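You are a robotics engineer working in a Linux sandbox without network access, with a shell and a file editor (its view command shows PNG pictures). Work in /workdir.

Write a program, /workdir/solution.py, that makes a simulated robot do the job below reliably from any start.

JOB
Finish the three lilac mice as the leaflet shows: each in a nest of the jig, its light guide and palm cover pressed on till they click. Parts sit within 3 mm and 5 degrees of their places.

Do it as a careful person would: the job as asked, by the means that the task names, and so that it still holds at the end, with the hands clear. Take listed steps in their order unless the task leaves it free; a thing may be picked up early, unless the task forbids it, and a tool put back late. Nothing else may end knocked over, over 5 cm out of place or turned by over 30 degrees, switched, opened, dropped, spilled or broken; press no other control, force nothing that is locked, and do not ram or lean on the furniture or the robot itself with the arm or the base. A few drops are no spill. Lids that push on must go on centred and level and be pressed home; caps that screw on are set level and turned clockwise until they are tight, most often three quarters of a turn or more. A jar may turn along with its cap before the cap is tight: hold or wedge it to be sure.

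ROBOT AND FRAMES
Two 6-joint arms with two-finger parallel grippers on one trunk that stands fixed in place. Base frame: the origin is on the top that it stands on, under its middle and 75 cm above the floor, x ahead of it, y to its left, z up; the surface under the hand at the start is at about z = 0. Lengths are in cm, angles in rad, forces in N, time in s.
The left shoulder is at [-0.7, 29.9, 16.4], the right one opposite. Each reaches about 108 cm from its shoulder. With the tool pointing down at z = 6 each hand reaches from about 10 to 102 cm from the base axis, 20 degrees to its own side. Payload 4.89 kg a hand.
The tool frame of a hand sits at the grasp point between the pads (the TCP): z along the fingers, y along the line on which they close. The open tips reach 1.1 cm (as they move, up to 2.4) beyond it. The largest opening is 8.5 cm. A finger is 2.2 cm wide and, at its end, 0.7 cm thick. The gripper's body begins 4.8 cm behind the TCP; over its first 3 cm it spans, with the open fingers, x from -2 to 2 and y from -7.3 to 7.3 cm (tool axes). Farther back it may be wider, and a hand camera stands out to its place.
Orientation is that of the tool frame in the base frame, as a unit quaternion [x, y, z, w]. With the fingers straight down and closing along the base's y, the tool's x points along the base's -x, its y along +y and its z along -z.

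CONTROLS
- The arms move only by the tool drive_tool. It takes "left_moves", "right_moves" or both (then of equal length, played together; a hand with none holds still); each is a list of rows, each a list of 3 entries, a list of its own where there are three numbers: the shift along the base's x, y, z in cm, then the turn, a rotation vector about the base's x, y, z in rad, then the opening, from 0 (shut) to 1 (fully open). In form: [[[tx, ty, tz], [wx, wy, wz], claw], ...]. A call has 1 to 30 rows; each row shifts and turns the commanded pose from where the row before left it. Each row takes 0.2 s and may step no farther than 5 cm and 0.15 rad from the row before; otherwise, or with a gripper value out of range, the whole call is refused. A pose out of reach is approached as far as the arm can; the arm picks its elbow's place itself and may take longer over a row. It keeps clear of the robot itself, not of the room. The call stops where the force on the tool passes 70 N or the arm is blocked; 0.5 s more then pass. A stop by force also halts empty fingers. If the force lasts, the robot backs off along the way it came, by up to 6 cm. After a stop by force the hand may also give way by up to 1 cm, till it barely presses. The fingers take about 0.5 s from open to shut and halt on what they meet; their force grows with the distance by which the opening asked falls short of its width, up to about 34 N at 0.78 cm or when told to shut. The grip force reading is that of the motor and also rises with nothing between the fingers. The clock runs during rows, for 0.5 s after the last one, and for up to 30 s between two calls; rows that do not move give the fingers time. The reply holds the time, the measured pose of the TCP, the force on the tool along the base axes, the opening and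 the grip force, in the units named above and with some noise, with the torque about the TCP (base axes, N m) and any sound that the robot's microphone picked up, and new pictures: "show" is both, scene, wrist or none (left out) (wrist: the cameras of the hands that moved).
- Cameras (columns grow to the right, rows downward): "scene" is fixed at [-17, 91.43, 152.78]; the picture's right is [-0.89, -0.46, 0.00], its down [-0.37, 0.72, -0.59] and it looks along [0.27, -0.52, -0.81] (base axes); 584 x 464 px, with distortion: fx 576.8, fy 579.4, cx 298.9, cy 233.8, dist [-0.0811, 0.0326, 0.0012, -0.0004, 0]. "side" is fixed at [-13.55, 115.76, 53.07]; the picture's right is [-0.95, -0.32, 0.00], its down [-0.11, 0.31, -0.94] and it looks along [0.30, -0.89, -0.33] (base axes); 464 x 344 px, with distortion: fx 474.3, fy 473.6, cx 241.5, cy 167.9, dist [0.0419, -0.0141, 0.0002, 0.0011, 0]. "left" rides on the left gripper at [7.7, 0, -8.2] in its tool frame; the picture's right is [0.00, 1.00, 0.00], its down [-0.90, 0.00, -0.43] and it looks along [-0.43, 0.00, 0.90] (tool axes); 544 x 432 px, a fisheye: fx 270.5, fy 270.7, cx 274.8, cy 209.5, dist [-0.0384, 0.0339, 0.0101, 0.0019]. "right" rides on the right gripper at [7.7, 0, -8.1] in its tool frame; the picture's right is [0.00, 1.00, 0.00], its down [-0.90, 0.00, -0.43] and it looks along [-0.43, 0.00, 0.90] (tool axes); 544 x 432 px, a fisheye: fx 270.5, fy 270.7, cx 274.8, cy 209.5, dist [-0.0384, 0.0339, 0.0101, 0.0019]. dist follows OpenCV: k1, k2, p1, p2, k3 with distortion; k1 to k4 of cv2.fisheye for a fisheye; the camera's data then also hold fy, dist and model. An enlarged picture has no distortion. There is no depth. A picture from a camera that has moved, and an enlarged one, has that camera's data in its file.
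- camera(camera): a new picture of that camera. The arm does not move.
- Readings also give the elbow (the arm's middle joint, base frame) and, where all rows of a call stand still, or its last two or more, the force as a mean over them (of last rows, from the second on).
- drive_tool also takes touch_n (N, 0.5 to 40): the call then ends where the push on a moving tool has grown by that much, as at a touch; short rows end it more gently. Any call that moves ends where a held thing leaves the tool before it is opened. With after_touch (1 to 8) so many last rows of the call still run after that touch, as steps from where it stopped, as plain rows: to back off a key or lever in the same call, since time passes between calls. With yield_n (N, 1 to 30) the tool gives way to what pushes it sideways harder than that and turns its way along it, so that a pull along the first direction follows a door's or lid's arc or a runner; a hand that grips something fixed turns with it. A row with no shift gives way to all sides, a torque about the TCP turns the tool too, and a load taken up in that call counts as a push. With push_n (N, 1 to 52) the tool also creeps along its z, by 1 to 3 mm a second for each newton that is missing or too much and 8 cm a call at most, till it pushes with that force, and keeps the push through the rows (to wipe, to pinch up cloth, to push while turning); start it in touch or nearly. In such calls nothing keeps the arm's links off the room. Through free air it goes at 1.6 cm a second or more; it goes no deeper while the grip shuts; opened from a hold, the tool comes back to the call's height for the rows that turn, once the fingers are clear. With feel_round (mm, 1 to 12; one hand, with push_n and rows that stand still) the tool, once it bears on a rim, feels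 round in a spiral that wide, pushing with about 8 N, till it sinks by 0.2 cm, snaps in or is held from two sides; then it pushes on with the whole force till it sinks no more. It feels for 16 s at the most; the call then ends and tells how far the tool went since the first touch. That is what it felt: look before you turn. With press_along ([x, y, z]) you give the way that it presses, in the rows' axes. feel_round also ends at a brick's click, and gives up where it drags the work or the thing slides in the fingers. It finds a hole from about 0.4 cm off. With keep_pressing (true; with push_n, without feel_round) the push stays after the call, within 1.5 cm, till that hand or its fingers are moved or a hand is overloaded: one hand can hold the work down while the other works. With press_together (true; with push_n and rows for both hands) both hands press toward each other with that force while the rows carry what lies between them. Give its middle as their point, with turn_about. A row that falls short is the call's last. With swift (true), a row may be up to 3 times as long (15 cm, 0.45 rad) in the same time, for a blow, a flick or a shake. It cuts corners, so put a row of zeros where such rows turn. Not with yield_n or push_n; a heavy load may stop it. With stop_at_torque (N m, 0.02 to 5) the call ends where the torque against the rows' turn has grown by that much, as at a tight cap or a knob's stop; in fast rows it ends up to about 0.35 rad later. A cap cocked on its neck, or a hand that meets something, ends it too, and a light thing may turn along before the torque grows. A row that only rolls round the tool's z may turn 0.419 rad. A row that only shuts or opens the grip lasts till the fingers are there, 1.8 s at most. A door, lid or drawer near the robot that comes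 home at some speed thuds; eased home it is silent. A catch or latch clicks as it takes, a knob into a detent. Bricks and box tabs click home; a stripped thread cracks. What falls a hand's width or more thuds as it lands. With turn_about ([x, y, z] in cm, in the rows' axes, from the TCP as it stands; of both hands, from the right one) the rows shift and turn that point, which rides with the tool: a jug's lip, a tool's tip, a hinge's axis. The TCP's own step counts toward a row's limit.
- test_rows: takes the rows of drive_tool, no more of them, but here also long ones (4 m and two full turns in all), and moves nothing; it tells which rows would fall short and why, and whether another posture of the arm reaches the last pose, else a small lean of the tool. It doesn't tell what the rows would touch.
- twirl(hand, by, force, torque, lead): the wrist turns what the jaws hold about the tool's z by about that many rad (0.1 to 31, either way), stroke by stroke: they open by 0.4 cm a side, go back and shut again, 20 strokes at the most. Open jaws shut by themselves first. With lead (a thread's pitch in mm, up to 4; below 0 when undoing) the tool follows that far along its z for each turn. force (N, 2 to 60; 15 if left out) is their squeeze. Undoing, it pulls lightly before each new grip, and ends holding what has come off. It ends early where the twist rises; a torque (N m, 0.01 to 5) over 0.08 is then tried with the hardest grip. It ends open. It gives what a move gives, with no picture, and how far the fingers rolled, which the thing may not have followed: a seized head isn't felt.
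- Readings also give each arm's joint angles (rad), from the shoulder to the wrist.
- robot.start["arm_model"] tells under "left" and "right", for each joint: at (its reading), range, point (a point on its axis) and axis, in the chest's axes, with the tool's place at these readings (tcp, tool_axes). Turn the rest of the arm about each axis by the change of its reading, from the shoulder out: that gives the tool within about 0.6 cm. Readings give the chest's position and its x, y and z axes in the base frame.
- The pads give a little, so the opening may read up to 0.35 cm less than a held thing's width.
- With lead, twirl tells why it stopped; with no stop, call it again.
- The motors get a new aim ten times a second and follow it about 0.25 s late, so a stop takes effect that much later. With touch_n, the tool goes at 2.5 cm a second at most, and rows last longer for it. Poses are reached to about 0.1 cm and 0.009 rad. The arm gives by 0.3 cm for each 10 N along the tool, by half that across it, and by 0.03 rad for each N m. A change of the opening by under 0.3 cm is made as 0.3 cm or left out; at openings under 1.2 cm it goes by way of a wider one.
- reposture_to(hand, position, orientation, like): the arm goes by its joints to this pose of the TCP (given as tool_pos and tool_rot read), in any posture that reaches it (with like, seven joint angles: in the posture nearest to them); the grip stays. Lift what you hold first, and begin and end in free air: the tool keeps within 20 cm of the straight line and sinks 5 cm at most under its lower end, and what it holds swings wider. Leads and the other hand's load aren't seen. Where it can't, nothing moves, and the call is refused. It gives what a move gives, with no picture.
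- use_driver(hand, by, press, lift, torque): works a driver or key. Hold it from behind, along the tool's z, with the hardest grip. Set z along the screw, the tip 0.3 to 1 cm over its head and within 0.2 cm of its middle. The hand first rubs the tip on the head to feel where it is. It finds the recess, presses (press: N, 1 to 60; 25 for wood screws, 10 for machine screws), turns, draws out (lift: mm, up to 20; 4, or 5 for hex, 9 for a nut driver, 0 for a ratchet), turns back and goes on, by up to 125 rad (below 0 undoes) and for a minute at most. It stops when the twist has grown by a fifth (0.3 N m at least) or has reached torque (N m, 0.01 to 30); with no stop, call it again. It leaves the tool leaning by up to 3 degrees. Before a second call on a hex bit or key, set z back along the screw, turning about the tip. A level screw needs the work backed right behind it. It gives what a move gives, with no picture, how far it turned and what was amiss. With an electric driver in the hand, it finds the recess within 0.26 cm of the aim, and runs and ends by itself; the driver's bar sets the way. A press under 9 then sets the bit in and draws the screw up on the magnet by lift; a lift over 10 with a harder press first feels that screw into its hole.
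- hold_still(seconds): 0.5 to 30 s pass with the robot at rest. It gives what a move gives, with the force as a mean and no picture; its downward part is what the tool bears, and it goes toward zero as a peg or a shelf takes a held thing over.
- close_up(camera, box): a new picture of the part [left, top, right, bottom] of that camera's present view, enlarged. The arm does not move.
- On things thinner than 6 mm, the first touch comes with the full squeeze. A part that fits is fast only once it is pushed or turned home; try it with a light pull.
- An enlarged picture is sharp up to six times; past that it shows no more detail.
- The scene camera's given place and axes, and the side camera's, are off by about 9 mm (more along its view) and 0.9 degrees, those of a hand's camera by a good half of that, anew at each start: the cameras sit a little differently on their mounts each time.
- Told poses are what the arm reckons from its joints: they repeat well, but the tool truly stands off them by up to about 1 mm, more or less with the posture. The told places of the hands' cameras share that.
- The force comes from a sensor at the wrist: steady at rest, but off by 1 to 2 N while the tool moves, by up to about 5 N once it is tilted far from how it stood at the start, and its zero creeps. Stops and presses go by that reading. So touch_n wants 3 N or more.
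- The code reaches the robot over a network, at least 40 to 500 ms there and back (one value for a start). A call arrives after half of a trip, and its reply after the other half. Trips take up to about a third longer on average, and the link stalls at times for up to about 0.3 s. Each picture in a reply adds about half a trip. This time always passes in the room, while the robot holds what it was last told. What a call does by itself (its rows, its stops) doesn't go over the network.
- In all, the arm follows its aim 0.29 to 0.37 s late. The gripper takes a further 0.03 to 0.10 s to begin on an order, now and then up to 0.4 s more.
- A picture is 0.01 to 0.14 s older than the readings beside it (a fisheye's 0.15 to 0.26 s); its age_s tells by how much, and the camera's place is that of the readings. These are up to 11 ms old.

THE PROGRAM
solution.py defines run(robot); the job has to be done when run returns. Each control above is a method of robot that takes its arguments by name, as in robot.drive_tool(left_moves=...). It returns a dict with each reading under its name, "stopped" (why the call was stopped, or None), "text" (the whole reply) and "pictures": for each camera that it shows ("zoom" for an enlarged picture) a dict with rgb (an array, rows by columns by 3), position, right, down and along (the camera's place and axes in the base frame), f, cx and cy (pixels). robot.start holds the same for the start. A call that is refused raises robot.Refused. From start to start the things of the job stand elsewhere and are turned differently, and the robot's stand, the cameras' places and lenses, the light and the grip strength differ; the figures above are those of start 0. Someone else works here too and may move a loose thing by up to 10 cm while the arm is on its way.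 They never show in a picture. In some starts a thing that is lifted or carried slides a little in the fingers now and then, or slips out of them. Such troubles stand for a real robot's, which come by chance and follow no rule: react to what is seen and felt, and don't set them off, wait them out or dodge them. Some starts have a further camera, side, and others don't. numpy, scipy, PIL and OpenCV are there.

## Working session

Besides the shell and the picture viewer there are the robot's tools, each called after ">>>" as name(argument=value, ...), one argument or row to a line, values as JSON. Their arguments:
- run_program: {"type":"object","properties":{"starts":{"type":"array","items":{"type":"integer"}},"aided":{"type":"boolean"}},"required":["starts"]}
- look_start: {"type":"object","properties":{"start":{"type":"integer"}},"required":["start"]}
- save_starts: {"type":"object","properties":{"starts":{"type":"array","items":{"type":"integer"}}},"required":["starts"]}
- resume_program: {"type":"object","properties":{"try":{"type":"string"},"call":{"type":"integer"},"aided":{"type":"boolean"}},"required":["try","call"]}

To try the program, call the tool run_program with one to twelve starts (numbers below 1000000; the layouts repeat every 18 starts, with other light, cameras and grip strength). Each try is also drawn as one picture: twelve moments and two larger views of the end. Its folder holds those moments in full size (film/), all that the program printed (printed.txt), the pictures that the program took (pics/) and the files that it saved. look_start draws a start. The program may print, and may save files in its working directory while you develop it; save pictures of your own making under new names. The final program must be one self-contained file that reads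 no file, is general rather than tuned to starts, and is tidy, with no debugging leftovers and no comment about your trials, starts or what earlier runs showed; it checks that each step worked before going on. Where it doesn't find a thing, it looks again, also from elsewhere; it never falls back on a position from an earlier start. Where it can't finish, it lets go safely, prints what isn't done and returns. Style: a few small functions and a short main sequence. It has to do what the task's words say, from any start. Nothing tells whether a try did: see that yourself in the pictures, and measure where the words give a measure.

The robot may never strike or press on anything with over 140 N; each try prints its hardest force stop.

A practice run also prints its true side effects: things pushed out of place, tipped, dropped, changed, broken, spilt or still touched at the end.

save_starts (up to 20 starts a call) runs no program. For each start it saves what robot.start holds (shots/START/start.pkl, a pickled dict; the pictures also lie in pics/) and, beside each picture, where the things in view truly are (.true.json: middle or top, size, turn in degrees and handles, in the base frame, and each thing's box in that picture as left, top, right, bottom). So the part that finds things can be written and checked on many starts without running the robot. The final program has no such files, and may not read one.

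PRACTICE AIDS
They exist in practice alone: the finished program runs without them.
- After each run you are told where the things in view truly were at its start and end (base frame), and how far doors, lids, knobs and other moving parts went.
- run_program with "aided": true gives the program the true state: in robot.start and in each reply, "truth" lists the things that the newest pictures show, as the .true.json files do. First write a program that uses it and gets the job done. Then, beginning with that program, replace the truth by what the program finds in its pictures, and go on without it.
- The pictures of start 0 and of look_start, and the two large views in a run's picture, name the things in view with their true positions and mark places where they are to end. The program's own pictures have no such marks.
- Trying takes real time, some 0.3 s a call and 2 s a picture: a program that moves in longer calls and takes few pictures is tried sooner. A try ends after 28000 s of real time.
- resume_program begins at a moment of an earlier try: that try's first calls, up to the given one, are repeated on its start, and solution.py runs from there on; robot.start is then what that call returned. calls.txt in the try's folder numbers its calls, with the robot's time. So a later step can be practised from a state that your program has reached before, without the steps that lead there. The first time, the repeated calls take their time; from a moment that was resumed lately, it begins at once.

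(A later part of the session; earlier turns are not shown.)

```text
truly, at the end (base frame, cm): bare lilac mouse middle [27.7, 15.1, 2.9], turned -90.0 degrees; bare lilac mouse middle [27.7, -4.9, 2.9], turned -90.0 degrees; bare lilac mouse middle [27.7, 5.0, 2.9], turned -90.0 degrees; pink light guide middle [28.8, 15.1, 3.8], turned -90.0 degrees; lilac palm cover middle [31.6, 15.1, 3.4], turned -90.0 degrees; pink light guide middle [28.8, 5.0, 3.8], turned -90.0 degrees; lilac palm cover middle [31.6, 5.0, 3.4], turned -90.0 degrees; pink light guide middle [28.8, -4.9, 3.8], turned -91.0 degrees; lilac palm cover middle [31.6, -4.9, 3.4], turned -90.0 degrees; yellow speed button middle [26.7, 15.1, 4.4], slid to -0.0 (shut 0.0, open 0.1); right mouse button middle [25.0, 16.9, 3.7], turned to -0.0 degrees (shut 0.0, open 1.0); left mouse button middle [25.0, 13.2, 3.7], turned to -0.0 degrees (shut 0.0, open 1.0); yellow thumb button middle [26.5, 12.0, 3.2], slid to -0.0 (shut 0.0, open 0.1); scroll wheel middle [24.2, 15.1, 3.4], turned to -0.0 degrees (shut 0.0, open 360.0); yellow speed button middle [26.8, 5.0, 4.4], slid to -0.0 (shut 0.0, open 0.1); right mouse button middle [25.1, 6.9, 3.7], turned to -0.0 degrees (shut 0.0, open 1.0)
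truly, parts that move: yellow speed button slides from 0 (shut) to 1 (open) mm: -0 at the start, -0 to -0 on the way, -0 at the end; yellow thumb button slides from 0 (shut) to 1 (open) mm: -0 at the start, -0 to -0 on the way, -0 at the end; left mouse button turns from 0 (shut) to 1 (open) degrees: -0 at the start, -0 to -0 on the way, -0 at the end; scroll wheel turns from 0 (shut) to 360 (open) degrees: -0 at the start, -0 to -0 on the way, -0 at the end; right mouse button turns from 0 (shut) to 1 (open) degrees: -0 at the start, -0 to -0 on the way, -0 at the end; right mouse button turns from 0 (shut) to 1 (open) degrees: -0 at the start, -0 to -0 on the way, -0 at the end; right mouse button turns from 0 (shut) to 1 (open) degrees: -0 at the start, -0 to -0 on the way, -0 at the end; left mouse button turns from 0 (shut) to 1 (open) degrees: -0 at the start, -0 to -0 on the way, -0 at the end

start 428: the program ran to its end; ended at 918 s after 465 calls; force stops 0; side effects: none; picture: runs/080_start428/film.png
truly, at the start (base frame, cm): bare lilac mouse middle [41.3, 20.6, 1.9], turned 35.0 degrees; bare lilac mouse middle [10.9, 0.2, 1.9], turned -166.0 degrees; bare lilac mouse middle [22.6, 37.0, 1.9], turned -34.0 degrees; pink light guide middle [23.8, -28.8, 1.6], turned -90.0 degrees; lilac palm cover middle [22.7, -38.6, 1.6], turned -93.0 degrees; pink light guide middle [32.0, -28.8, 1.6], turned -90.0 degrees; lilac palm cover middle [31.9, -39.3, 1.6], turned -87.0 degrees; pink light guide middle [40.2, -28.8, 1.6], turned -90.0 degrees; lilac palm cover middle [40.3, -38.9, 1.6], turned -88.0 degrees; leaflet middle [60.9, 0.9, 13.3], turned -95.0 degrees; scroll wheel middle [43.2, 17.7, 2.4], turned to -0.0 degrees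 (shut 0.0, open 360.0); left mouse button middle [44.3, 19.4, 2.7], turned to -0.0 degrees (shut 0.0, open 1.0); right mouse button middle [41.3, 17.4, 2.7], turned to -0.0 degrees (shut 0.0, open 1.0); yellow speed button middle [41.8, 19.8, 3.4], slid to -0.0 (shut 0.0, open 0.1); brass weight middle [38.0, -75.0, 0.8], turned -90.0 degrees; yellow scroll wheel middle [31.0, -74.5, 1.8], turned -90.0 degrees
truly, at the end (base frame, cm): bare lilac mouse middle [32.7, -15.0, 2.9], turned -89.0 degrees; bare lilac mouse middle [32.7, 5.0, 2.9], turned -89.0 degrees; bare lilac mouse middle [32.6, -5.0, 2.9], turned -90.0 degrees; pink light guide middle [33.8, 5.0, 3.8], turned -89.0 degrees; lilac palm cover middle [36.6, 5.0, 3.4], turned -89.0 degrees; pink light guide middle [33.7, -5.0, 3.8], turned -90.0 degrees; lilac palm cover middle [36.5, -5.0, 3.4], turned -88.0 degrees; pink light guide middle [33.8, -14.9, 3.8], turned -88.0 degrees; lilac palm cover middle [36.6, -14.9, 3.4], turned -89.0 degrees; yellow speed button middle [31.8, 5.0, 4.4], slid to -0.0 (shut 0.0, open 0.1); right mouse button middle [30.1, 6.8, 3.7], turned to -0.0 degrees (shut 0.0, open 1.0); left mouse button middle [30.1, 3.1, 3.7], turned to -0.0 degrees (shut 0.0, open 1.0); yellow thumb button middle [31.5, 1.9, 3.2], slid to -0.0 (shut 0.0, open 0.1); scroll wheel middle [29.3, 4.9, 3.4], turned to -0.0 degrees (shut 0.0, open 360.0); yellow speed button middle [31.7, -5.0, 4.4], slid to -0.0 (shut 0.0, open 0.1); right mouse button middle [30.0, -3.2, 3.7], turned to -0.0 degrees (shut 0.0, open 1.0)
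truly, parts that move: scroll wheel turns from 0 (shut) to 360 (open) degrees: -0 at the start, -0 to -0 on the way, -0 at the end; left mouse button turns from 0 (shut) to 1 (open) degrees: -0 at the start, -0 to -0 on the way, -0 at the end; right mouse button turns from 0 (shut) to 1 (open) degrees: -0 at the start, -0 to -0 on the way, -0 at the end; yellow speed button slides from 0 (shut) to 1 (open) mm: -0 at the start, -0 to -0 on the way, -0 at the end; left mouse button turns from 0 (shut) to 1 (open) degrees: -0 at the start, -0 to -0 on the way, -0 at the end; yellow thumb button slides from 0 (shut) to 1 (open) mm: -0 at the start, -0 to -0 on the way, -0 at the end; left mouse button turns from 0 (shut) to 1 (open) degrees: -0 at the start, -0 to -0 on the way, -0 at the end; right mouse button turns from 0 (shut) to 1 (open) degrees: -0 at the start, -0 to -0 on the way, -0 at the end

start 429: the program ran to its end; ended at 1043 s after 580 calls; force stops 0; side effects: none; picture: runs/080_start429/film.png
truly, at the start (base frame, cm): bare lilac mouse middle [34.0, 19.2, 1.9], turned -112.0 degrees; bare lilac mouse middle [13.7, 26.8, 1.9], turned 94.0 degrees; bare lilac mouse middle [40.3, 39.0, 1.9], turned -158.0 degrees; pink light guide middle [18.8, -28.8, 1.6], turned -90.0 degrees; lilac palm cover middle [19.2, -39.2, 1.6], turned -94.0 degrees; pink light guide middle [27.0, -28.8, 1.6], turned -90.0 degrees; lilac palm cover middle [27.4, -38.8, 1.6], turned -96.0 degrees; pink light guide middle [35.2, -28.8, 1.6], turned -90.0 degrees; lilac palm cover middle [35.1, -39.3, 1.6], turned -84.0 degrees; brass weight middle [33.0, -75.0, 0.8], turned -90.0 degrees; leaflet middle [54.0, -2.2, 13.3], turned -92.0 degrees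; yellow scroll wheel middle [26.0, -74.5, 1.8], turned -90.0 degrees; green circuit board middle [26.6, -84.2, 2.1], turned -90.0 degrees; blue click switch middle [19.5, -73.5, 1.6], turned -90.0 degrees; leaflet middle [50.9, -98.0, 13.3], turned -90.0 degrees; grey bottom shell middle [26.0, -98.0, 1.8], turned -90.0 degrees
truly, at the end (base frame, cm): bare lilac mouse middle [27.7, -14.9, 2.9], turned -90.0 degrees; bare lilac mouse middle [27.6, 4.9, 2.9], turned -89.0 degrees; bare lilac mouse middle [27.7, -5.0, 2.9], turned -89.0 degrees; pink light guide middle [28.7, 4.9, 3.8], turned -89.0 degrees; lilac palm cover middle [31.5, 5.0, 3.4], turned -89.0 degrees; pink light guide middle [28.8, -5.0, 3.8], turned -88.0 degrees; lilac palm cover middle [31.6, -4.9, 3.4], turned -89.0 degrees; pink light guide middle [28.7, -14.9, 3.8], turned -90.0 degrees; lilac palm cover middle [31.5, -14.9, 3.4], turned -89.0 degrees; yellow speed button middle [26.7, 4.9, 4.4], slid to -0.0 (shut 0.0, open 0.1); left mouse button middle [25.0, 3.1, 3.7], turned to -0.0 degrees (shut 0.0, open 1.0); right mouse button middle [25.0, 6.7, 3.7], turned to -0.0 degrees (shut 0.0, open 1.0); yellow thumb button middle [26.4, 1.8, 3.2], slid to -0.0 (shut 0.0, open 0.1); yellow speed button middle [26.7, -5.0, 4.4], slid to -0.0 (shut 0.0, open 0.1); scroll wheel middle [24.2, 4.9, 3.4], turned to -0.0 degrees (shut 0.0, open 360.0); right mouse button middle [25.0, -3.2, 3.7], turned to -0.0 degrees (shut 0.0, open 1.0)
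truly, parts that move: yellow speed button slides from 0 (shut) to 1 (open) mm: -0 at the start, -0 to -0 on the way, -0 at the end; yellow thumb button slides from 0 (shut) to 1 (open) mm: -0 at the start, -0 to -0 on the way, -0 at the end; right mouse button turns from 0 (shut) to 1 (open) degrees: -0 at the start, -0 to -0 on the way, -0 at the end; scroll wheel turns from 0 (shut) to 360 (open) degrees: -0 at the start, -0 to -0 on the way, -0 at the end; left mouse button turns from 0 (shut) to 1 (open) degrees: -0 at the start, -0 to -0 on the way, -0 at the end; right mouse button turns from 0 (shut) to 1 (open) degrees: -0 at the start, -0 to -0 on the way, -0 at the end; right mouse button turns from 0 (shut) to 1 (open) degrees: -0 at the start, -0 to -0 on the way, -0 at the end; scroll wheel turns from 0 (shut) to 360 (open) degrees: -0 at the start, -0 to -0 on the way, -0 at the end
```

```bash
cd /workdir; cat lg.sh; cat sh2.py; ls runs/080_start419; ls runs/080_start419/pics | wc -l; grep -n "left the tool" runs/080_start419/calls.txt | head; tail -5 runs/080_start419/calls.txt | cut -c1-250; cat res.py; cat plain.py; cat spy.py | head -80
```

```text
#!/bin/bash
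# lg.sh RUN from to
awk -v a=$2 -v b=$3 '$1>=a && $1<=b' runs/$1*/spy.txt | grep -v "test every" | sed 's/  */ /g; s/\[ /[/g; s/ \]/]/g; s/stopped in row/STOP/; s/the force on the tool changed by as much.*/touch/; s/(right hand)://; s/(left hand)://' | sed "s,stops so far: [0-9]*\, the hardest at [0-9]* N,," | cut -c1-${4:-150}
"""python3 sh2.py cols scale run:idx,idx ..."""
from show import *
ims,lab=[],[]
for a in sys.argv[3:]:
    r,I=a.split(':'); L=load(r.replace('s','_start')+'/../'+'' if False else r.replace('s','_start')) if False else pickle.load(open(f"/workdir/runs/{r.replace('s','_start')}/log.pkl",'rb'))
    for i in map(int,I.split(',')): ims.append(draw(L[i])); lab.append(f"{r[3:]} {i} {L[i].get('tag','')} {L[i].get('match',0):.2f}")
mont(ims,'v/a.png',int(sys.argv[1]),float(sys.argv[2]),lab)
calls.txt
film
film.png
pics
printed.txt
solution.py
312
691 1252.6 s drive_tool
692 1254.3 s drive_tool
693 1256.1 s drive_tool
694 1257.8 s drive_tool
695 1260.6 s drive_tool
"""dev: go on from a logged moment, as after a mishap"""
import devrun, main as M, numpy as np, glob, re, pickle
def where(start):
    def hit(l):
        m=re.search(r" t ([\d.]+) p (\[.*?\])",l)
        return m and abs(float(m[1])-start['time'])<.35 and min(np.linalg.norm(np.subtract(eval(m[2]),start[h+'_tool_pos'])) for h in ('left','right'))<.3
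    for f in sorted(glob.glob('/workdir/runs/*/spy.txt')):
        item=None
        for l in open(f):
            w=l.split()
            if len(w)>1 and w[1]=='ITEM': item=(int(w[0]),' '.join(w[2:-1]),int(w[-1]))
            if item and hit(l): return f[:-7],item
def f(R,more=0,mishap=True):
    d,(n,name,y)=where(R.start); b=devrun.restore(R,f'{d}bench{n}.pkl'); R.note('FROM',d,n,name,y)
    b.tried=[]; b.vacated=getattr(b,'vacated',{})
    if b.arm.pose[0,3]<0: b.arm,b.spare=b.spare,b.arm
    for a in (b.arm,b.spare): a.put_back_at=None; a.claw=float(np.clip(a.width/8.5,0,1)) if a.squeeze<1.5 else 0.; a.parked=a.pose[0,3]<0
    todo=[(k,yy) for k in (M.MOUSE,M.GUIDE,M.COVER) for yy in M.NEST_YS]
    i=[(k.name,yy) for k,yy in todo].index((name,y)); b.done,todo=todo[:i],todo[i:][:1+more]
    b.clear_up(); find0=M.find; st=[mishap]
    def find(bench,kind,y,m):
        if st[0]: m=bench.arm.pose[:2,3]; st[0]=False
        return find0(bench,kind,y,m)
    M.find=find
    for k,yy in todo:
        devrun.save(R,b); R.note('ITEM',k.name,yy); M.install(b,k,yy); M.print('DONE',k.name,yy)
    b.clear_up()
def run(robot,**k): devrun.run(robot,lambda R:f(R,**k))
"""dev: the real run(), logged, with the bench saved at each item"""
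import devrun, main as M
def f(R):
    inst=M.install
    def install(b,kind,y):
        devrun.save(R,b); R.note('ITEM',kind.name,y); return inst(b,kind,y)
    M.install=install; M.run(R)
def run(robot): devrun.run(robot,f)
import pickle,time,numpy as np
class Spy:
    """records pictures and short notes of every call"""
    def __init__(s,r): s._r=r; s.start=r.start; s.Refused=r.Refused; s.pics=[]; s.n=0; s.truth=r.start.get('truth'); s.f=open('spy.txt','w'); s.tag=''; s.last=r.start
    def note(s,*a): print(s.n,*a,file=s.f,flush=True)
    def __getattr__(s,name):
        def call(**k):
            s.n+=1; r=getattr(s._r,name)(**k)
            if name=='test_rows': s.note('  test',r['text'][:150].replace('\n',' ')); return r
            if 'left_tool_pos' in r: s.last=r
            if r.get('truth'): s.truth=r['truth']
            for c,p in (r.get('pictures') or {}).items(): s.pics.append(dict(n=s.n,h=k.get('camera',c),pic=p,truth=r.get('truth'),tag=s.tag,reply={a:b for a,b in s.last.items() if a not in('pictures','text','truth','arm_model')}))
            if name=='drive_tool':
                h='left' if 'left_moves' in k else 'right'
                extra=' '.join(l for l in r['text'].split('\n') if not l.startswith(('left_','right_','chest','time','left joints','right joints','truth')))
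                s.note('  ',h[0],len(k[h+'_moves']),{a:b for a,b in k.items() if 'moves' not in a} or '','t',r['time'],'p',r[h+'_tool_pos'],'F',r[h+'_ft_force'],'w',r[h+'_width'],'g',r[h+'_grasp_force'],extra[:160])
            return r
        return call
    def dump(s): pickle.dump(s.pics,open('log.pkl','wb'))
```

View /workdir/runs/080_start419/film.png

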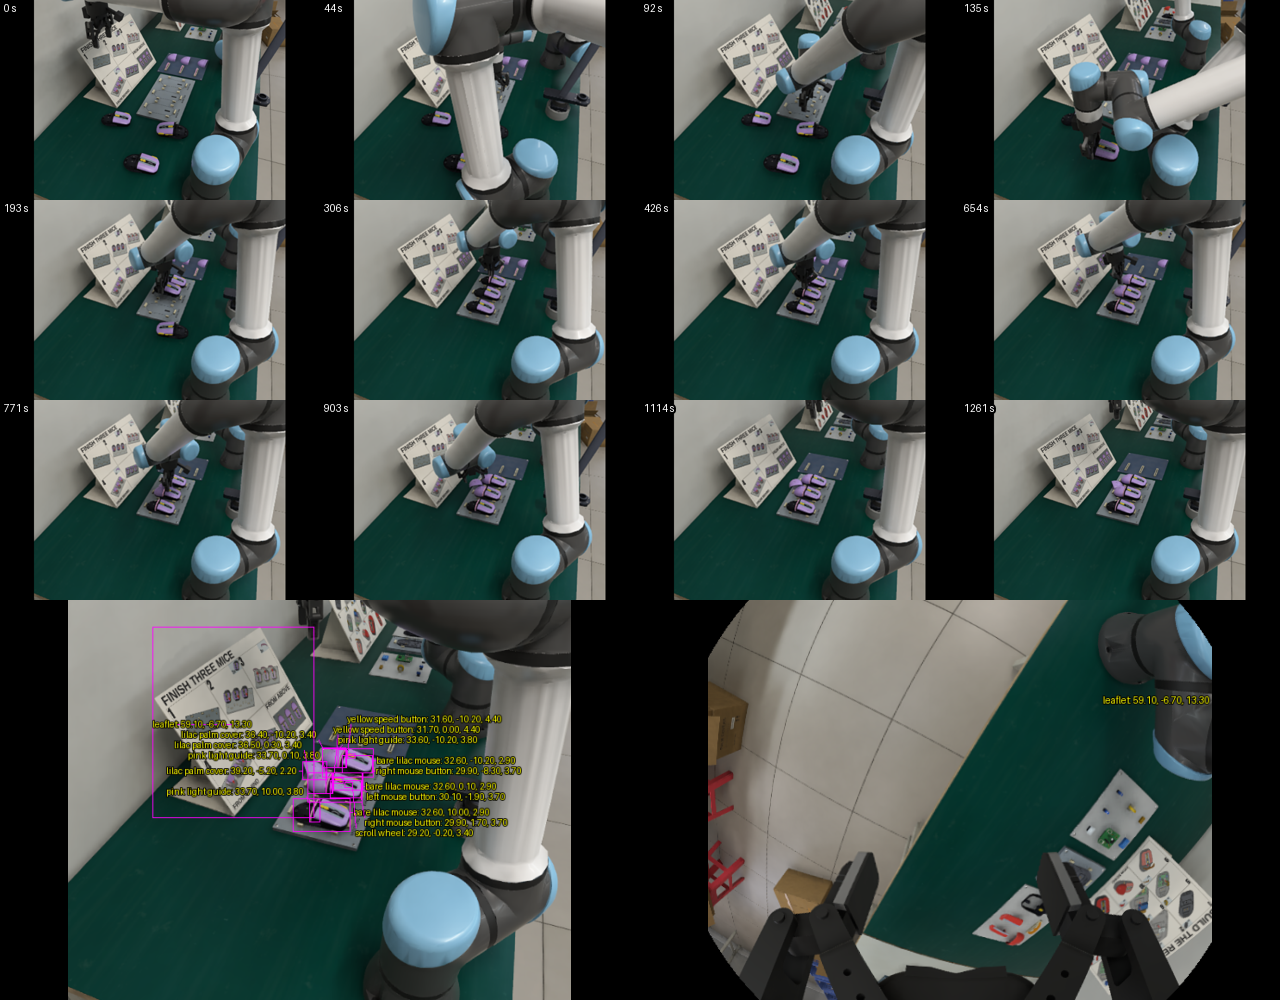

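```bash
cd /workdir; ls runs/080_start419/pics | tail -170 | grep png | tr '\n' ' '; cat devrun.py; cat mont.py; cat show.py
```

```text
364_zoom.png 365_zoom.png 374_zoom.png 375_zoom.png 390_zoom.png 395_left.png 396_zoom.png 400_zoom.png 404_zoom.png 412_zoom.png 413_zoom.png 419_zoom.png 420_zoom.png 434_zoom.png 439_left.png 440_zoom.png 444_zoom.png 448_zoom.png 461_zoom.png 465_left.png 466_zoom.png 470_left.png 471_zoom.png 474_left.png 475_zoom.png 494_left.png 495_zoom.png 500_zoom.png 503_zoom.png 511_left.png 512_zoom.png 516_zoom.png 519_zoom.png 528_left.png 529_zoom.png 533_zoom.png 536_zoom.png 544_left.png 545_zoom.png 549_zoom.png 553_zoom.png 561_left.png 562_zoom.png 566_zoom.png 569_zoom.png 579_left.png 580_zoom.png 584_zoom.png 587_zoom.png 596_left.png 597_zoom.png 601_zoom.png 604_zoom.png 614_left.png 615_zoom.png 619_zoom.png 622_zoom.png 631_left.png 632_zoom.png 637_zoom.png 640_zoom.png 649_left.png 650_zoom.png 654_zoom.png 657_zoom.png 666_left.png 667_zoom.png 672_zoom.png 675_zoom.png 684_left.png 685_zoom.png 689_zoom.png 692_zoom.png 703_left.png 704_zoom.png 708_zoom.png 711_zoom.png 719_left.png 720_zoom.png 725_zoom.png 728_zoom.png 737_left.png 738_zoom.png 743_zoom.png 746_zoom.png """dev wrapper: logs every measurement against the truth"""
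import numpy as np, traceback, pickle, time
import main
from spy import Spy
np.set_printoptions(suppress=True,linewidth=200,precision=2)
KEY={'overturned mouse':'lilac mouse','tipped palm cover':'cover','fallen light guide':'guide','mouse':'lilac mouse','light guide':'guide','palm cover':'cover'}
def wrap(robot):
    R=Spy(robot); st={}
    look0,fit0,meas0,cal0=main.Arm.look,main.best_fit,main.measure,main.calibrate
    def look(a,*x,**k):
        v=look0(a,*x,**k); R.pics[-1].update(pose=v.pose.copy(),balance=a.balance,hand=a.pose.copy()); return v
    def fit(*a,**k):
        st['f']=fit0(*a,**k); st.setdefault('all',[]).append(st['f']); return st['f']
    def cal(arm,jig):
        cal0(arm,jig); R.note('CAL',arm.side,main.numbers(jig),main.numbers(arm.jig),arm.balance)
    def measure(arm,kind,guess,*a,**k):
        p=None
        try:
            p=meas0(arm,kind,guess,*a,**k); return p
        finally:
            b=st['f']; n=main.numbers(b.pose)
            R.pics[-1].update(kind=kind.name,guess=guess,fit=b.pose,match=b.match,tag=traceback.extract_stack()[-2].name)
            s=f"M {R.pics[-1]['tag']} {arm.side[0]} {kind.name[-5:]} #{len(R.pics)-1} m={b.match:.2f} {'' if p is not None else 'NONE'} at {n[:4]} d {main.numbers(np.linalg.inv(guess)@b.pose)}"
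            T=[t for t in (R.truth or []) if KEY.get(kind.name,'?') in t['name'] and 'size' in t]
            if T:
                c=main.place(b.pose,[0,0,1.9 if kind.name=='mouse' else 0]); t=min(T,key=lambda t:np.linalg.norm(c-t['centre']))
                s+=f" err {c-t['centre']} {(n[3]-t['yaw']-90+180)%360-180:.1f} tilt {t['tilt']}"
            R.note(s)
    rec0=main.recognise
    def recognise(arm,kinds,spot):
        st['all']=[]; p=rec0(arm,kinds,spot)
        k,b=max(zip(kinds,st['all'][-len(kinds):]),key=lambda kb:kb[1].match+.06*(kb[0] is kinds[0]))
        R.pics[-1].update(kind=k.name,guess=spot,fit=b.pose,match=b.match,tag='recognise')
        T=[t for t in (R.truth or []) if KEY.get(k.name,'?') in t['name'] and 'size' in t]; c=b.pose[:3,3]
        t=min(T,key=lambda t:np.linalg.norm(c-t['centre'])) if T else None
        R.note(f"R {arm.side[0]} {k.name[:6]} #{len(R.pics)-1} m={np.array([x.match for x in st['all']])} {'' if p else 'NONE'} at {main.numbers(b.pose)}",*((t['centre'],t['tilt']) if t else ()))
        return p
    main.recognise=recognise
    ins0,cp0=main.inspect,main.choose_pinch
    def inspect(arm,*a):
        st['f']=None
        try: return ins0(arm,*a)
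        finally:
            b=st['f']; kind=a[0] if len(a)>1 else main.FALLEN
            if b:
                p=b.pose
                for e in R.pics[-3:]: e.update(kind=kind.name,guess=a[-1],fit=p,match=b.match,tag='inspect')
                T=[t for t in (R.truth or []) if KEY[kind.name] in t['name'] and 'size' in t]; t=min(T,key=lambda t:np.linalg.norm(p[:3,3]-t['centre'])) if T else None
                R.note(f"I #{len(R.pics)-2} m={b.match:.2f} at {main.numbers(p)} up {p[2,0]:.2f}",*(('err',p[:3,3]-t['centre'],t['tilt']) if t else ()))
    def cp(b,g):
        p=cp0(b,g); R.note(f"P room {p.room:.2f} level {p.level:.2f} open {p.opening:.1f} sh {p.at_shoulder} hem {p.hemmed_in} hand {main.numbers(p.hand)[:4]}"); return p
    main.inspect,main.choose_pinch=inspect,cp
    def pr(*a): R.note('PRINT',*a); ('INJECTED' in str(a) or 'first' in str(a)) or print(R.n,' '.join(map(str,a)).replace('Trying again: ','').replace('the ','').replace('light ','').replace(' where it was expected',' there').replace('arm did not arrive','')[:52])
    main.Arm.look,main.best_fit,main.measure,main.calibrate,main.print=look,fit,measure,cal,pr
    return R
def run(robot,f=None):
    R=wrap(robot); t=time.time()
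    try: (f or main.run)(R)
    except Exception: s=traceback.format_exc(); R.note(s); print(s[-120:])
    finally: R.dump(); print('calls',R.n,'pics',len(R.pics),'t',R.last['time'],'real',round(time.time()-t))

def save(R,b,name=None):
    rs=b.arm.robot; b.arm.robot=b.spare.robot=None; done,b.done=b.done,[]
    pickle.dump(b,open(name or f'bench{R.n}.pkl','wb')); b.arm.robot=b.spare.robot=rs; b.done=done; R.note('SAVED')
def restore(R,path):
    b=pickle.load(open(path,'rb'))
    for a in (b.arm,b.spare): a.robot=R; a.read(R.start)
    return b
import sys,cv2,numpy as np
def mont(files,out,cols,scale=1.0,labels=None):
    ims=[cv2.imread(f) if isinstance(f,str) else f for f in files]
    ims=[cv2.resize(i,None,fx=scale,fy=scale,interpolation=cv2.INTER_CUBIC if scale>1 else cv2.INTER_AREA) for i in ims]
    h=max(i.shape[0] for i in ims);w=max(i.shape[1] for i in ims)
    rows=(len(ims)+cols-1)//cols
    M=np.zeros((rows*h,cols*w,3),np.uint8)
    for k,i in enumerate(ims):
        M[k//cols*h:k//cols*h+i.shape[0],k%cols*w:k%cols*w+i.shape[1]]=i
        t=labels[k] if labels else (files[k][-28:] if isinstance(files[k],str) else str(k))
        cv2.putText(M,t,(k%cols*w+3,k//cols*h+14),0,0.45,(0,255,255),1)
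    cv2.imwrite(out,M)
if __name__=='__main__':
    mont(sys.argv[4:],sys.argv[1],int(sys.argv[2]),float(sys.argv[3]))
"""python3 show.py RUNGLOB cols scale idx..."""
import sys,glob,pickle,numpy as np,cv2
import main as M
from mont import mont
KIND={k.name:k for k in (M.JIG,M.MOUSE,M.GUIDE,M.COVER,M.FALLEN,M.TIPPED,M.OVERTURNED)}; KIND['upturned palm cover']=M.TIPPED
def load(d):
    return pickle.load(open(glob.glob(f'/workdir/runs/{d}*/log.pkl')[0],'rb'))
def view(e):
    v=M.View(e['pic'],e['pose'],e.get('balance',1.0)); v.e=e; return v
def draw(e,pose=None,kind=None,marks=True):
    v=view(e); im=np.ascontiguousarray(np.uint8(e['pic']['rgb'])[...,::-1])
    pose=e.get('fit') if pose is None else pose
    if pose is not None and marks:
        for plane,s in (kind or KIND[e['kind']]).edges(v,pose):
            px,n=M.find_edges(v,np.eye(4),plane,M.place(pose,s),.1); q=v.project(M.place(pose,s.mean(1))); er=abs(((q-px)*n).sum(1))
            for p,ee in zip(q,er): cv2.circle(im,tuple(np.int32(np.clip(p,-999,999)*16)),24,(0,255,0) if ee<.04 else (0,0,255),-1,cv2.LINE_AA,4)
    return im
if __name__=='__main__':
    L=load(sys.argv[1]); I=[int(i) for i in sys.argv[4:]]
    mont([draw(L[i]) for i in I],'v/a.png',int(sys.argv[2]),float(sys.argv[3]),[f"{i} {L[i].get('tag','')} {L[i].get('match',0):.2f}" for i in I])
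```

```bash
cd /workdir; P=runs/080_start419/pics; python3 mont.py v/a.png 4 0.6 $P/494_left.png $P/495_zoom.png $P/500_zoom.png $P/503_zoom.png $P/512_zoom.png $P/519_zoom.png $P/553_zoom.png $P/569_zoom.png $P/622_zoom.png $P/692_zoom.png $P/738_zoom.png $P/746_zoom.png; sed -n 425,470p runs/080_start419/calls.txt | tr '\n' ';'
```

```text
425 737.0 s close_up;426 738.8 s test_rows;427 740.9 s drive_tool;428 745.9 s drive_tool;429 752.8 s drive_tool;430 759.0 s drive_tool;431 760.9 s drive_tool;432 764.5 s drive_tool;433 771.3 s drive_tool;434 777.6 s drive_tool;435 779.4 s drive_tool;436 783.1 s drive_tool;437 789.9 s drive_tool;438 796.1 s drive_tool;439 798.0 s drive_tool;440 800.0 s drive_tool;441 800.3 s test_rows;442 803.5 s drive_tool;443 803.7 s camera;444 804.1 s close_up;445 805.1 s test_rows;446 806.9 s drive_tool;447 812.4 s drive_tool;448 812.6 s close_up;449 814.4 s drive_tool;450 817.5 s drive_tool;451 817.8 s close_up;452 819.5 s drive_tool;453 821.2 s drive_tool;454 823.0 s drive_tool;455 824.7 s drive_tool;456 826.5 s drive_tool;457 826.7 s test_rows;458 832.2 s drive_tool;459 832.4 s camera;460 832.8 s close_up;461 833.8 s test_rows;462 835.6 s drive_tool;463 841.9 s drive_tool;464 842.1 s close_up;465 843.9 s drive_tool;466 847.0 s drive_tool;467 847.2 s close_up;468 849.0 s drive_tool;469 850.6 s drive_tool;470 852.5 s drive_tool;
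```

View /workdir/v/a.png

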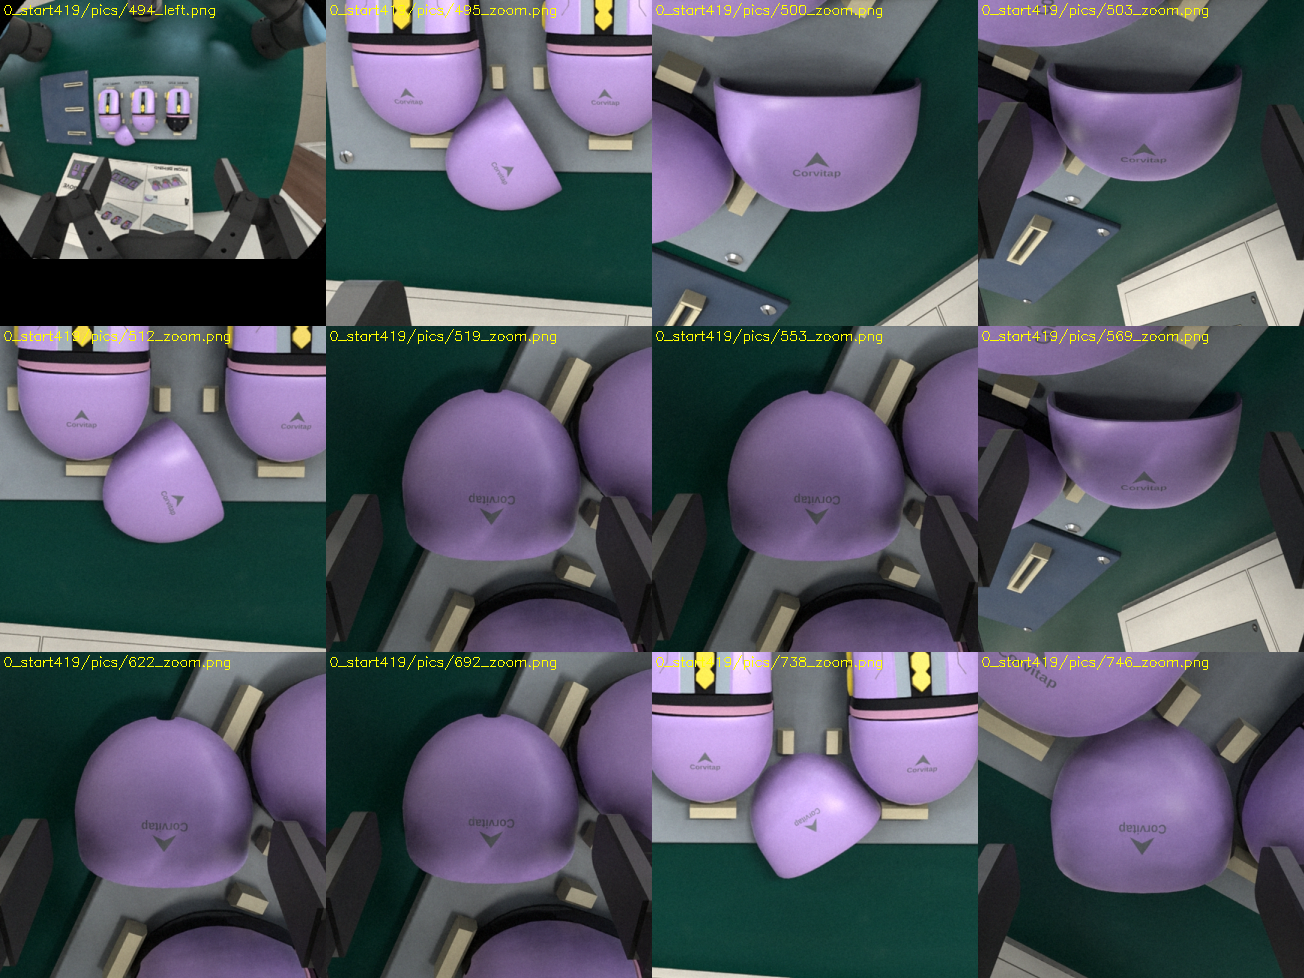

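```bash
cd /workdir; ls runs | tail -32 | tr '\n' ' '; echo; for r in 074 075 076 077 078 079; do echo == $r; cat runs/$r*/printed.txt | head -12; grep -m1 FROM runs/$r*/spy.txt; done; cat res2.py; cat injc.py; cat inject.py
```

```text
072_start404 072_start405 072_start406 072_start407 073_start408 073_start409 073_start410 073_start411 073_start412 073_start413 073_start414 073_start415 073_start416 073_start417 074_start408 075_start411 076_start411 077_start372 078_start411 079_start372 080_start418 080_start419 080_start420 080_start421 080_start422 080_start423 080_start424 080_start425 080_start426 080_start427 080_start428 080_start429 
== 074
29 fallen guide was not gripped.
60 fallen guide was not gripped.
90 fallen guide was not gripped.
178 DONE guide 0
calls 182 pics 35 t 724.5 real 328
0 FROM /workdir/runs/073_start408/ 200 light guide 0
== 075
19 left : stopped in row 3 (left hand): held thing left
41 palm cover was not gripped.
61 left : stopped in row 4 (left hand): held thing left
81 left : stopped in row 3 (left hand): held thing left
103 palm cover was not gripped.
124 left : stopped in row 3 (left hand): held thing left
145 palm cover was not gripped.
166 left : stopped in row 4 (left hand): held thing left
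188 left : stopped in row 3 (left hand): held thing left
208 left : stopped in row 3 (left hand): held thing left
228 left : stopped in row 3 (left hand): held thing left
249 left : stopped in row 3 (left hand): held thing left
0 FROM /workdir/runs/073_start411/ 504 palm cover -10
== 076
19 left : stopped in row 3 (left hand): held thing left
46 left : stopped in row 4 (left hand): held thing left
84 left : stopped in row 5 (left hand): held thing left
108 tipped palm cover is not between fingers.
156 left : stopped in row 30 (left hand): held thing lef
206 DONE palm cover -10
calls 210 pics 48 t 1605.5 real 308
0 FROM /workdir/runs/073_start411/ 504 palm cover -10
== 077
24 palm cover is not between fingers.
41 palm cover is not between fingers.
106 palm cover has slipped out.
150 DONE palm cover -10
calls 154 pics 31 t 1236.1 real 196
0 FROM /workdir/runs/067_start372/ 516 palm cover -10
== 078
107 DONE palm cover -10
calls 111 pics 23 t 1413.2 real 162
0 FROM /workdir/runs/073_start411/ 504 palm cover -10
== 079
17 palm cover is not between fingers.
34 palm cover is not between fingers.
78 left : stopped in row 3 (left hand): held thing left
118 palm cover has slipped out.
164 DONE palm cover -10
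calls 168 pics 33 t 1264.1 real 181
0 FROM /workdir/runs/067_start372/ 516 palm cover -10
"""dev: go on from a moment of an unlogged try, with the bench of a logged one"""
import devrun, main as M, numpy as np
def f(R,path,n,mishap=True,more=0):
    b=devrun.restore(R,path); b.tried=[]
    if b.arm.pose[0,3]<0: b.arm,b.spare=b.spare,b.arm
    for a in (b.arm,b.spare): a.put_back_at=None; a.claw=float(np.clip(a.width/8.5,0,1)) if a.squeeze<1.5 else 0.; a.parked=a.pose[0,3]<0
    todo=[(k,yy) for k in (M.MOUSE,M.GUIDE,M.COVER) for yy in M.NEST_YS]
    b.done,todo=todo[:n],todo[n:][:1+more]
    b.clear_up(); find0=M.find; st=[mishap]
    def find(bench,kind,y,m):
        if st[0]: m=bench.arm.pose[:2,3]; st[0]=False
        return find0(bench,kind,y,m)
    M.find=find
    for k,yy in todo:
        devrun.save(R,b); R.note('ITEM',k.name,yy); M.install(b,k,yy); M.print('DONE',k.name,yy)
    b.clear_up()
def run(robot,**k): devrun.run(robot,lambda R:f(R,**k))
"""dev: whole job, with covers dropped over the mice"""
import devrun, main as M, numpy as np
def arm_drops(R,b,st,N,seed=0):
    rng=np.random.default_rng(seed+int(abs(R.start['left_tool_pos'][0]*1000+R.start['right_tool_pos'][1]*77)))
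    hover0=M.hover
    def hover(arm,kind,held,goal):
        if kind is M.COVER and st['n']<N and M.norm((goal-arm.jig)[:2,3])<13:
            rows=arm.rows(arm.route(arm.pose,M.frame(z=5.5)@goal@M.inv(held)))
            at=M.place(M.inv(arm.jig),arm.pose[:3,3]+np.cumsum([r[0] for r in rows],0))
            ok=np.flatnonzero((abs(at[:,1])<14)&(abs(at[:,0]-.6)<7.5))
            if len(ok):
                k=int(rng.choice(ok)); st['n']+=1; c=min(1,(float(arm.width)+1.2)/8.5)
                rr=rows[max(0,k-27):k]+[[a,w,c] for a,w,_ in rows[k:k+2]]
                if k>27: arm.drive(rows[:k-27])
                arm.read(arm.robot.drive_tool(**{arm.side+'_moves':rr+[[M.STILL,M.STILL,c]]})); arm.drive([])
                R.note('DROP',at[k].round(1)); raise M.Trouble('INJECTED')
        return hover0(arm,kind,held,goal)
    M.hover=hover
def f(R,N=2):
    st=dict(n=0); b=M.Bench(R); arm_drops(R,b,st,N); b.set_up()
    for kind in (M.MOUSE,M.GUIDE,M.COVER):
        for y in M.NEST_YS:
            st['n']=1 if y<0 else 0; devrun.save(R,b); R.note('ITEM',kind.name,y)
            try: M.install(b,kind,y)
            except M.Trouble as t:
                M.print('FAILED',kind.name,y); return
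    b.clear_up(); b.arm.rise(38)
def run(robot): devrun.run(robot,f)
"""dev: whole job with drops put in at random rows of the carries"""
import devrun, main as M, numpy as np
P={'mouse':0,'light guide':1,'palm cover':.8,'fallen light guide':0,'tipped palm cover':0}
def f(R,P=P,N=1,kinds=None):
    rng=np.random.default_rng(int(abs(R.start['left_tool_pos'][0]*1000+R.start['right_tool_pos'][1]*77)))
    st=dict(left=None,n=0,arm=None); hold0,drive0=M.close_on,M.Arm.drive
    def hold(arm,kind,*a,**k):
        st['left']=None; r=hold0(arm,kind,*a,**k)
        if st['n']<N and rng.random()<P.get(kind.name,0): st.update(left=int(rng.integers(2,24 if kind is not M.MOUSE else 32)),arm=arm,kind=kind)
        return r
    def drive(arm,rows,**o):
        if st['left'] is not None and arm is st['arm']:
            if arm.put_back_at is None or len(rows)==1 and arm.pose[2,3]<8.5: st['left']=None
            elif st['left']>=len(rows): st['left']-=len(rows)
            else:
                k=st['left']; st['left']=None; st['n']+=1; c=min(1,(float(arm.width)+1.2)/8.5)
                rr=rows[max(0,k-27):k]+[[a,b,c] for a,b,_ in rows[k:k+2]]
                if k>27: drive0(arm,rows[:k-27])
                arm.read(arm.robot.drive_tool(**{arm.side+'_moves':rr+[[M.STILL,M.STILL,c]]}))
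                reply=dict(drive0(arm,[])); reply['stopped']='INJECTED '+st['kind'].name
                return reply
        return drive0(arm,rows,**o)
    M.close_on,M.Arm.drive=hold,drive
    b=M.Bench(R); b.set_up(); fails=0
    for kind in kinds or (M.MOUSE,M.GUIDE,M.COVER):
        for y in M.NEST_YS:
            st['n']=0; devrun.save(R,b); R.note('ITEM',kind.name,y)
            try: M.install(b,kind,y)
            except M.Trouble as t:
                M.print('FAILED',kind.name,y); fails+=1
                if kind is M.MOUSE or fails>1: return
    b.clear_up(); b.arm.rise(38)
def run(robot):
    pr=None
    devrun.run(robot,f)
```

```bash
cd /workdir; for r in 075_start411 078_start411 079_start372; do echo == $r; ./lg.sh $r 0 60 170 | grep -E " [MRIP] |PRINT|STOP" | head -14; head -3 runs/$r/calls.txt; wc -l runs/$r/calls.txt; done; ./lg.sh 073_start411 504 900 120 | grep -E "PRINT|ITEM|DROP" | head -20
```

```text
== 075_start411
9 R l palm c #1 m=[0.96 0.6] at [30.43 -24.08 1.49 145.27 -11.08 3.26]
13 M pick_up l cover #2 m=0.94 at [30.33 -24.11 1.46 145.36] d [0.06 0.07 -0.05 0.05 0.47 0.3]
15 l 17 {'touch_n': 6} t 1233.0 p [31.37, -24.81, 2.68] F [-0.7, -0.9, 1.8] w 7.52 g 0.3 STOP 15  touch
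16 M pick_up l cover #3 m=0.95 at [30.31 -24.11 1.41 145.24] d [-0. 0.01 -0.06 -0.19 1.29 0.2]
19 l 6 t 1239.6 p [31.37, -24.79, 7.44] F [-0.5, -0.2, 0.0] w 5.47 g 0.7 STOP 3  the held thing left the tool; the commanded pose is now the measured one
19 PRINT Trying again: the left arm did not arrive: STOP 3  the held thing left the tool; the commanded pose is now the measured one.
28 R l tipped #5 m=[0.27 0.41] NONE at [31.28 -24.35 2.58 91.24 -76.62 -123.33]
29 R l palm c #6 m=[0.93 0.93] at [30.25 -24. 1.47 144.71 -11.09 3.4]
34 M pick_up l cover #7 m=1.00 at [30.18 -24.02 1.42 144.56] d [0.03 0.05 -0.05 -0.18 0.45 0.13]
36 l 17 {'touch_n': 6} t 1274.5 p [31.2, -24.69, 2.72] F [-0.6, -1.2, 2.5] w 7.52 g 0.3 STOP 14  touch
37 M pick_up l cover #8 m=1.00 at [30.2 -24.03 1.44 144.55] d [-0.02 -0. 0.02 -0.01 0.01 0.15]
38 l 4 t 1276.3 p [31.28, -24.64, 3.21] F [-0.6, -0.7, 3.2] w 5.87 g 3.6  STOP 1  the force on the tool passed its limit at 70 N (the readings are from after the stop); t
40 l 4 t 1279.7 p [31.4, -24.65, 3.63] F [-0.1, 1.0, 5.7] w 5.44 g 13.2  STOP 3  the held thing left the tool; the commanded pose is now the measured one
41 PRINT Trying again: the palm cover was not gripped.
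1 1.8 s drive_tool
2 4.2 s drive_tool
3 10.8 s drive_tool
930 runs/075_start411/calls.txt
== 078_start411
9 R l tipped #1 m=[0.27 0.76] at [29.99 -24.43 2.6 149.98 -9.37 -24.12]
10 R l palm c #2 m=[0.98 0.97] at [30.43 -24.09 1.48 145.38 -11.08 3.36]
14 M pick_up l cover #3 m=0.97 at [30.35 -24.11 1.44 145.35] d [0.03 0.06 -0.06 -0.06 0.49 0.14]
16 l 17 {'touch_n': 6} t 1234.5 p [31.34, -24.72, 2.71] F [-0.6, -0.8, 2.1] w 7.52 g 0.2 STOP 15  touch
17 M pick_up l cover #4 m=0.95 at [30.3 -24.1 1.43 145.17] d [0.05 0.02 -0.02 -0.25 1.23 0.33]
19 l 7 {'touch_n': 12} t 1238.6 p [31.49, -24.67, 3.12] F [0.1, -1.0, 3.2] w 5.87 g 6.7 STOP 3  touch
19 PRINT Trying again: the palm cover had to be turned first.
28 R l tipped #6 m=[0.3 0.45] NONE at [31.13 -24.6 2.64 131.51 -83.46 -156.06]
29 R l palm c #7 m=[0.97 0.97] at [30.25 -24.12 1.46 154.45 -11.17 3.4]
33 M pick_up l cover #8 m=0.96 at [30.16 -24.15 1.45 154.49] d [0.06 0.06 -0.03 0.01 0.45 0.15]
35 l 17 {'touch_n': 6} t 1267.5 p [31.27, -24.6, 2.73] F [-0.9, -1.0, 2.2] w 7.52 g 0.3 STOP 15  touch
36 M pick_up l cover #9 m=0.93 at [30.16 -24.14 1.41 154.35] d [0.01 -0.01 -0.03 -0.21 1.03 0.19]
38 PRINT Trying again: the palm cover had to be turned first.
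47 R l palm c #11 m=[0.95 0.95] at [30.32 -24.69 1.51 -177.25 -13.12 3.55]
1 1.8 s drive_tool
2 4.2 s drive_tool
3 10.8 s drive_tool
699 runs/078_start411/calls.txt
== 079_start372
9 R r tipped #1 m=[0.22 0.72] at [29.39 -28.21 2.73 60.76 30.44 -27.13]
10 R r palm c #2 m=[1. 1.] at [29.93 -29.56 1.61 27.69 -7.56 -9.66]
14 M pick_up r cover #3 m=1.00 at [29.9 -29.55 1.67 27.62] d [-0.01 0.01 0.07 -0.02 0.3 -0.]
16 r 17 {'touch_n': 6} t 1005.0 p [28.82, -29.82, 3.17] F [0.9, -0.5, 1.8] w 7.52 g 0.2 STOP 14  touch
17 M pick_up r cover #4 m=1.00 at [29.92 -29.55 1.64 27.47] d [0.01 -0.01 -0.03 -0.12 0.21 -0.05]
17 PRINT Trying again: the palm cover is not between the fingers.
26 R r palm c #6 m=[1. 1.] at [29.93 -29.58 1.72 27.63 -7.57 -9.66]
31 M pick_up r cover #7 m=0.98 at [29.91 -29.56 1.66 27.6] d [-0.02 0.04 -0.05 0.01 0.25 -0.07]
33 r 17 {'touch_n': 6} t 1033.7 p [28.85, -29.77, 3.14] F [0.9, -0.7, 1.8] w 7.52 g 0.0 STOP 14  touch
34 M pick_up r cover #8 m=0.96 at [29.95 -29.57 1.62 27.37] d [0.02 -0.02 -0.04 -0.07 0.97 -0.03]
34 PRINT Trying again: the palm cover is not between the fingers.
44 R r palm c #10 m=[1. 1.] at [29.96 -29.59 1.72 27.64 -7.57 -9.72]
48 M pick_up r cover #11 m=1.00 at [29.91 -29.55 1.64 27.63] d [-0.04 0.07 -0.06 0.04 0.32 0.09]
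50 r 17 {'touch_n': 6} t 1062.4 p [28.91, -29.87, 3.14] F [0.8, -0.1, 1.6] w 7.52 g 0.1 STOP 14  touch
1 2.0 s drive_tool
2 3.8 s drive_tool
3 10.3 s drive_tool
710 runs/079_start372/calls.txt
504 ITEM palm cover -10
524 DROP [5. -10. 9.5]
524 PRINT Trying again: INJECTED.
547 PRINT Trying again: the left arm did not arrive: STOP 23  the held thing left the tool; the commanded pose is now th
569 PRINT Trying again: the left arm did not arrive: STOP 6  the held thing left the tool; the commanded pose is now the
588 PRINT Trying again: the left arm did not arrive: STOP 3  the held thing left the tool; the commanded pose is now the
608 PRINT Trying again: the left arm did not arrive: STOP 3  the held thing left the tool; the commanded pose is now the
628 PRINT Trying again: the left arm did not arrive: STOP 3  the held thing left the tool; the commanded pose is now the
654 PRINT Trying again: the left arm did not arrive: STOP 3  the held thing left the tool; the commanded pose is now the
673 PRINT Trying again: the left arm did not arrive: STOP 3  the held thing left the tool; the commanded pose is now the
693 PRINT Trying again: the left arm did not arrive: STOP 3  the held thing left the tool; the commanded pose is now the
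713 PRINT Trying again: the left arm did not arrive: STOP 3  the held thing left the tool; the commanded pose is now the
732 PRINT Trying again: the left arm did not arrive: STOP 3  the held thing left the tool; the commanded pose is now the
751 PRINT Trying again: the left arm did not arrive: STOP 3  the held thing left the tool; the commanded pose is now the
771 PRINT Trying again: the left arm did not arrive: STOP 3  the held thing left the tool; the commanded pose is now the
791 PRINT Trying again: the left arm did not arrive: STOP 3  the held thing left the tool; the commanded pose is now the
810 PRINT Trying again: the left arm did not arrive: STOP 3  the held thing left the tool; the commanded pose is now the
833 PRINT Trying again: the palm cover has slipped out.
837 PRINT FAILED palm cover -10
837 ITEM palm cover 0
```

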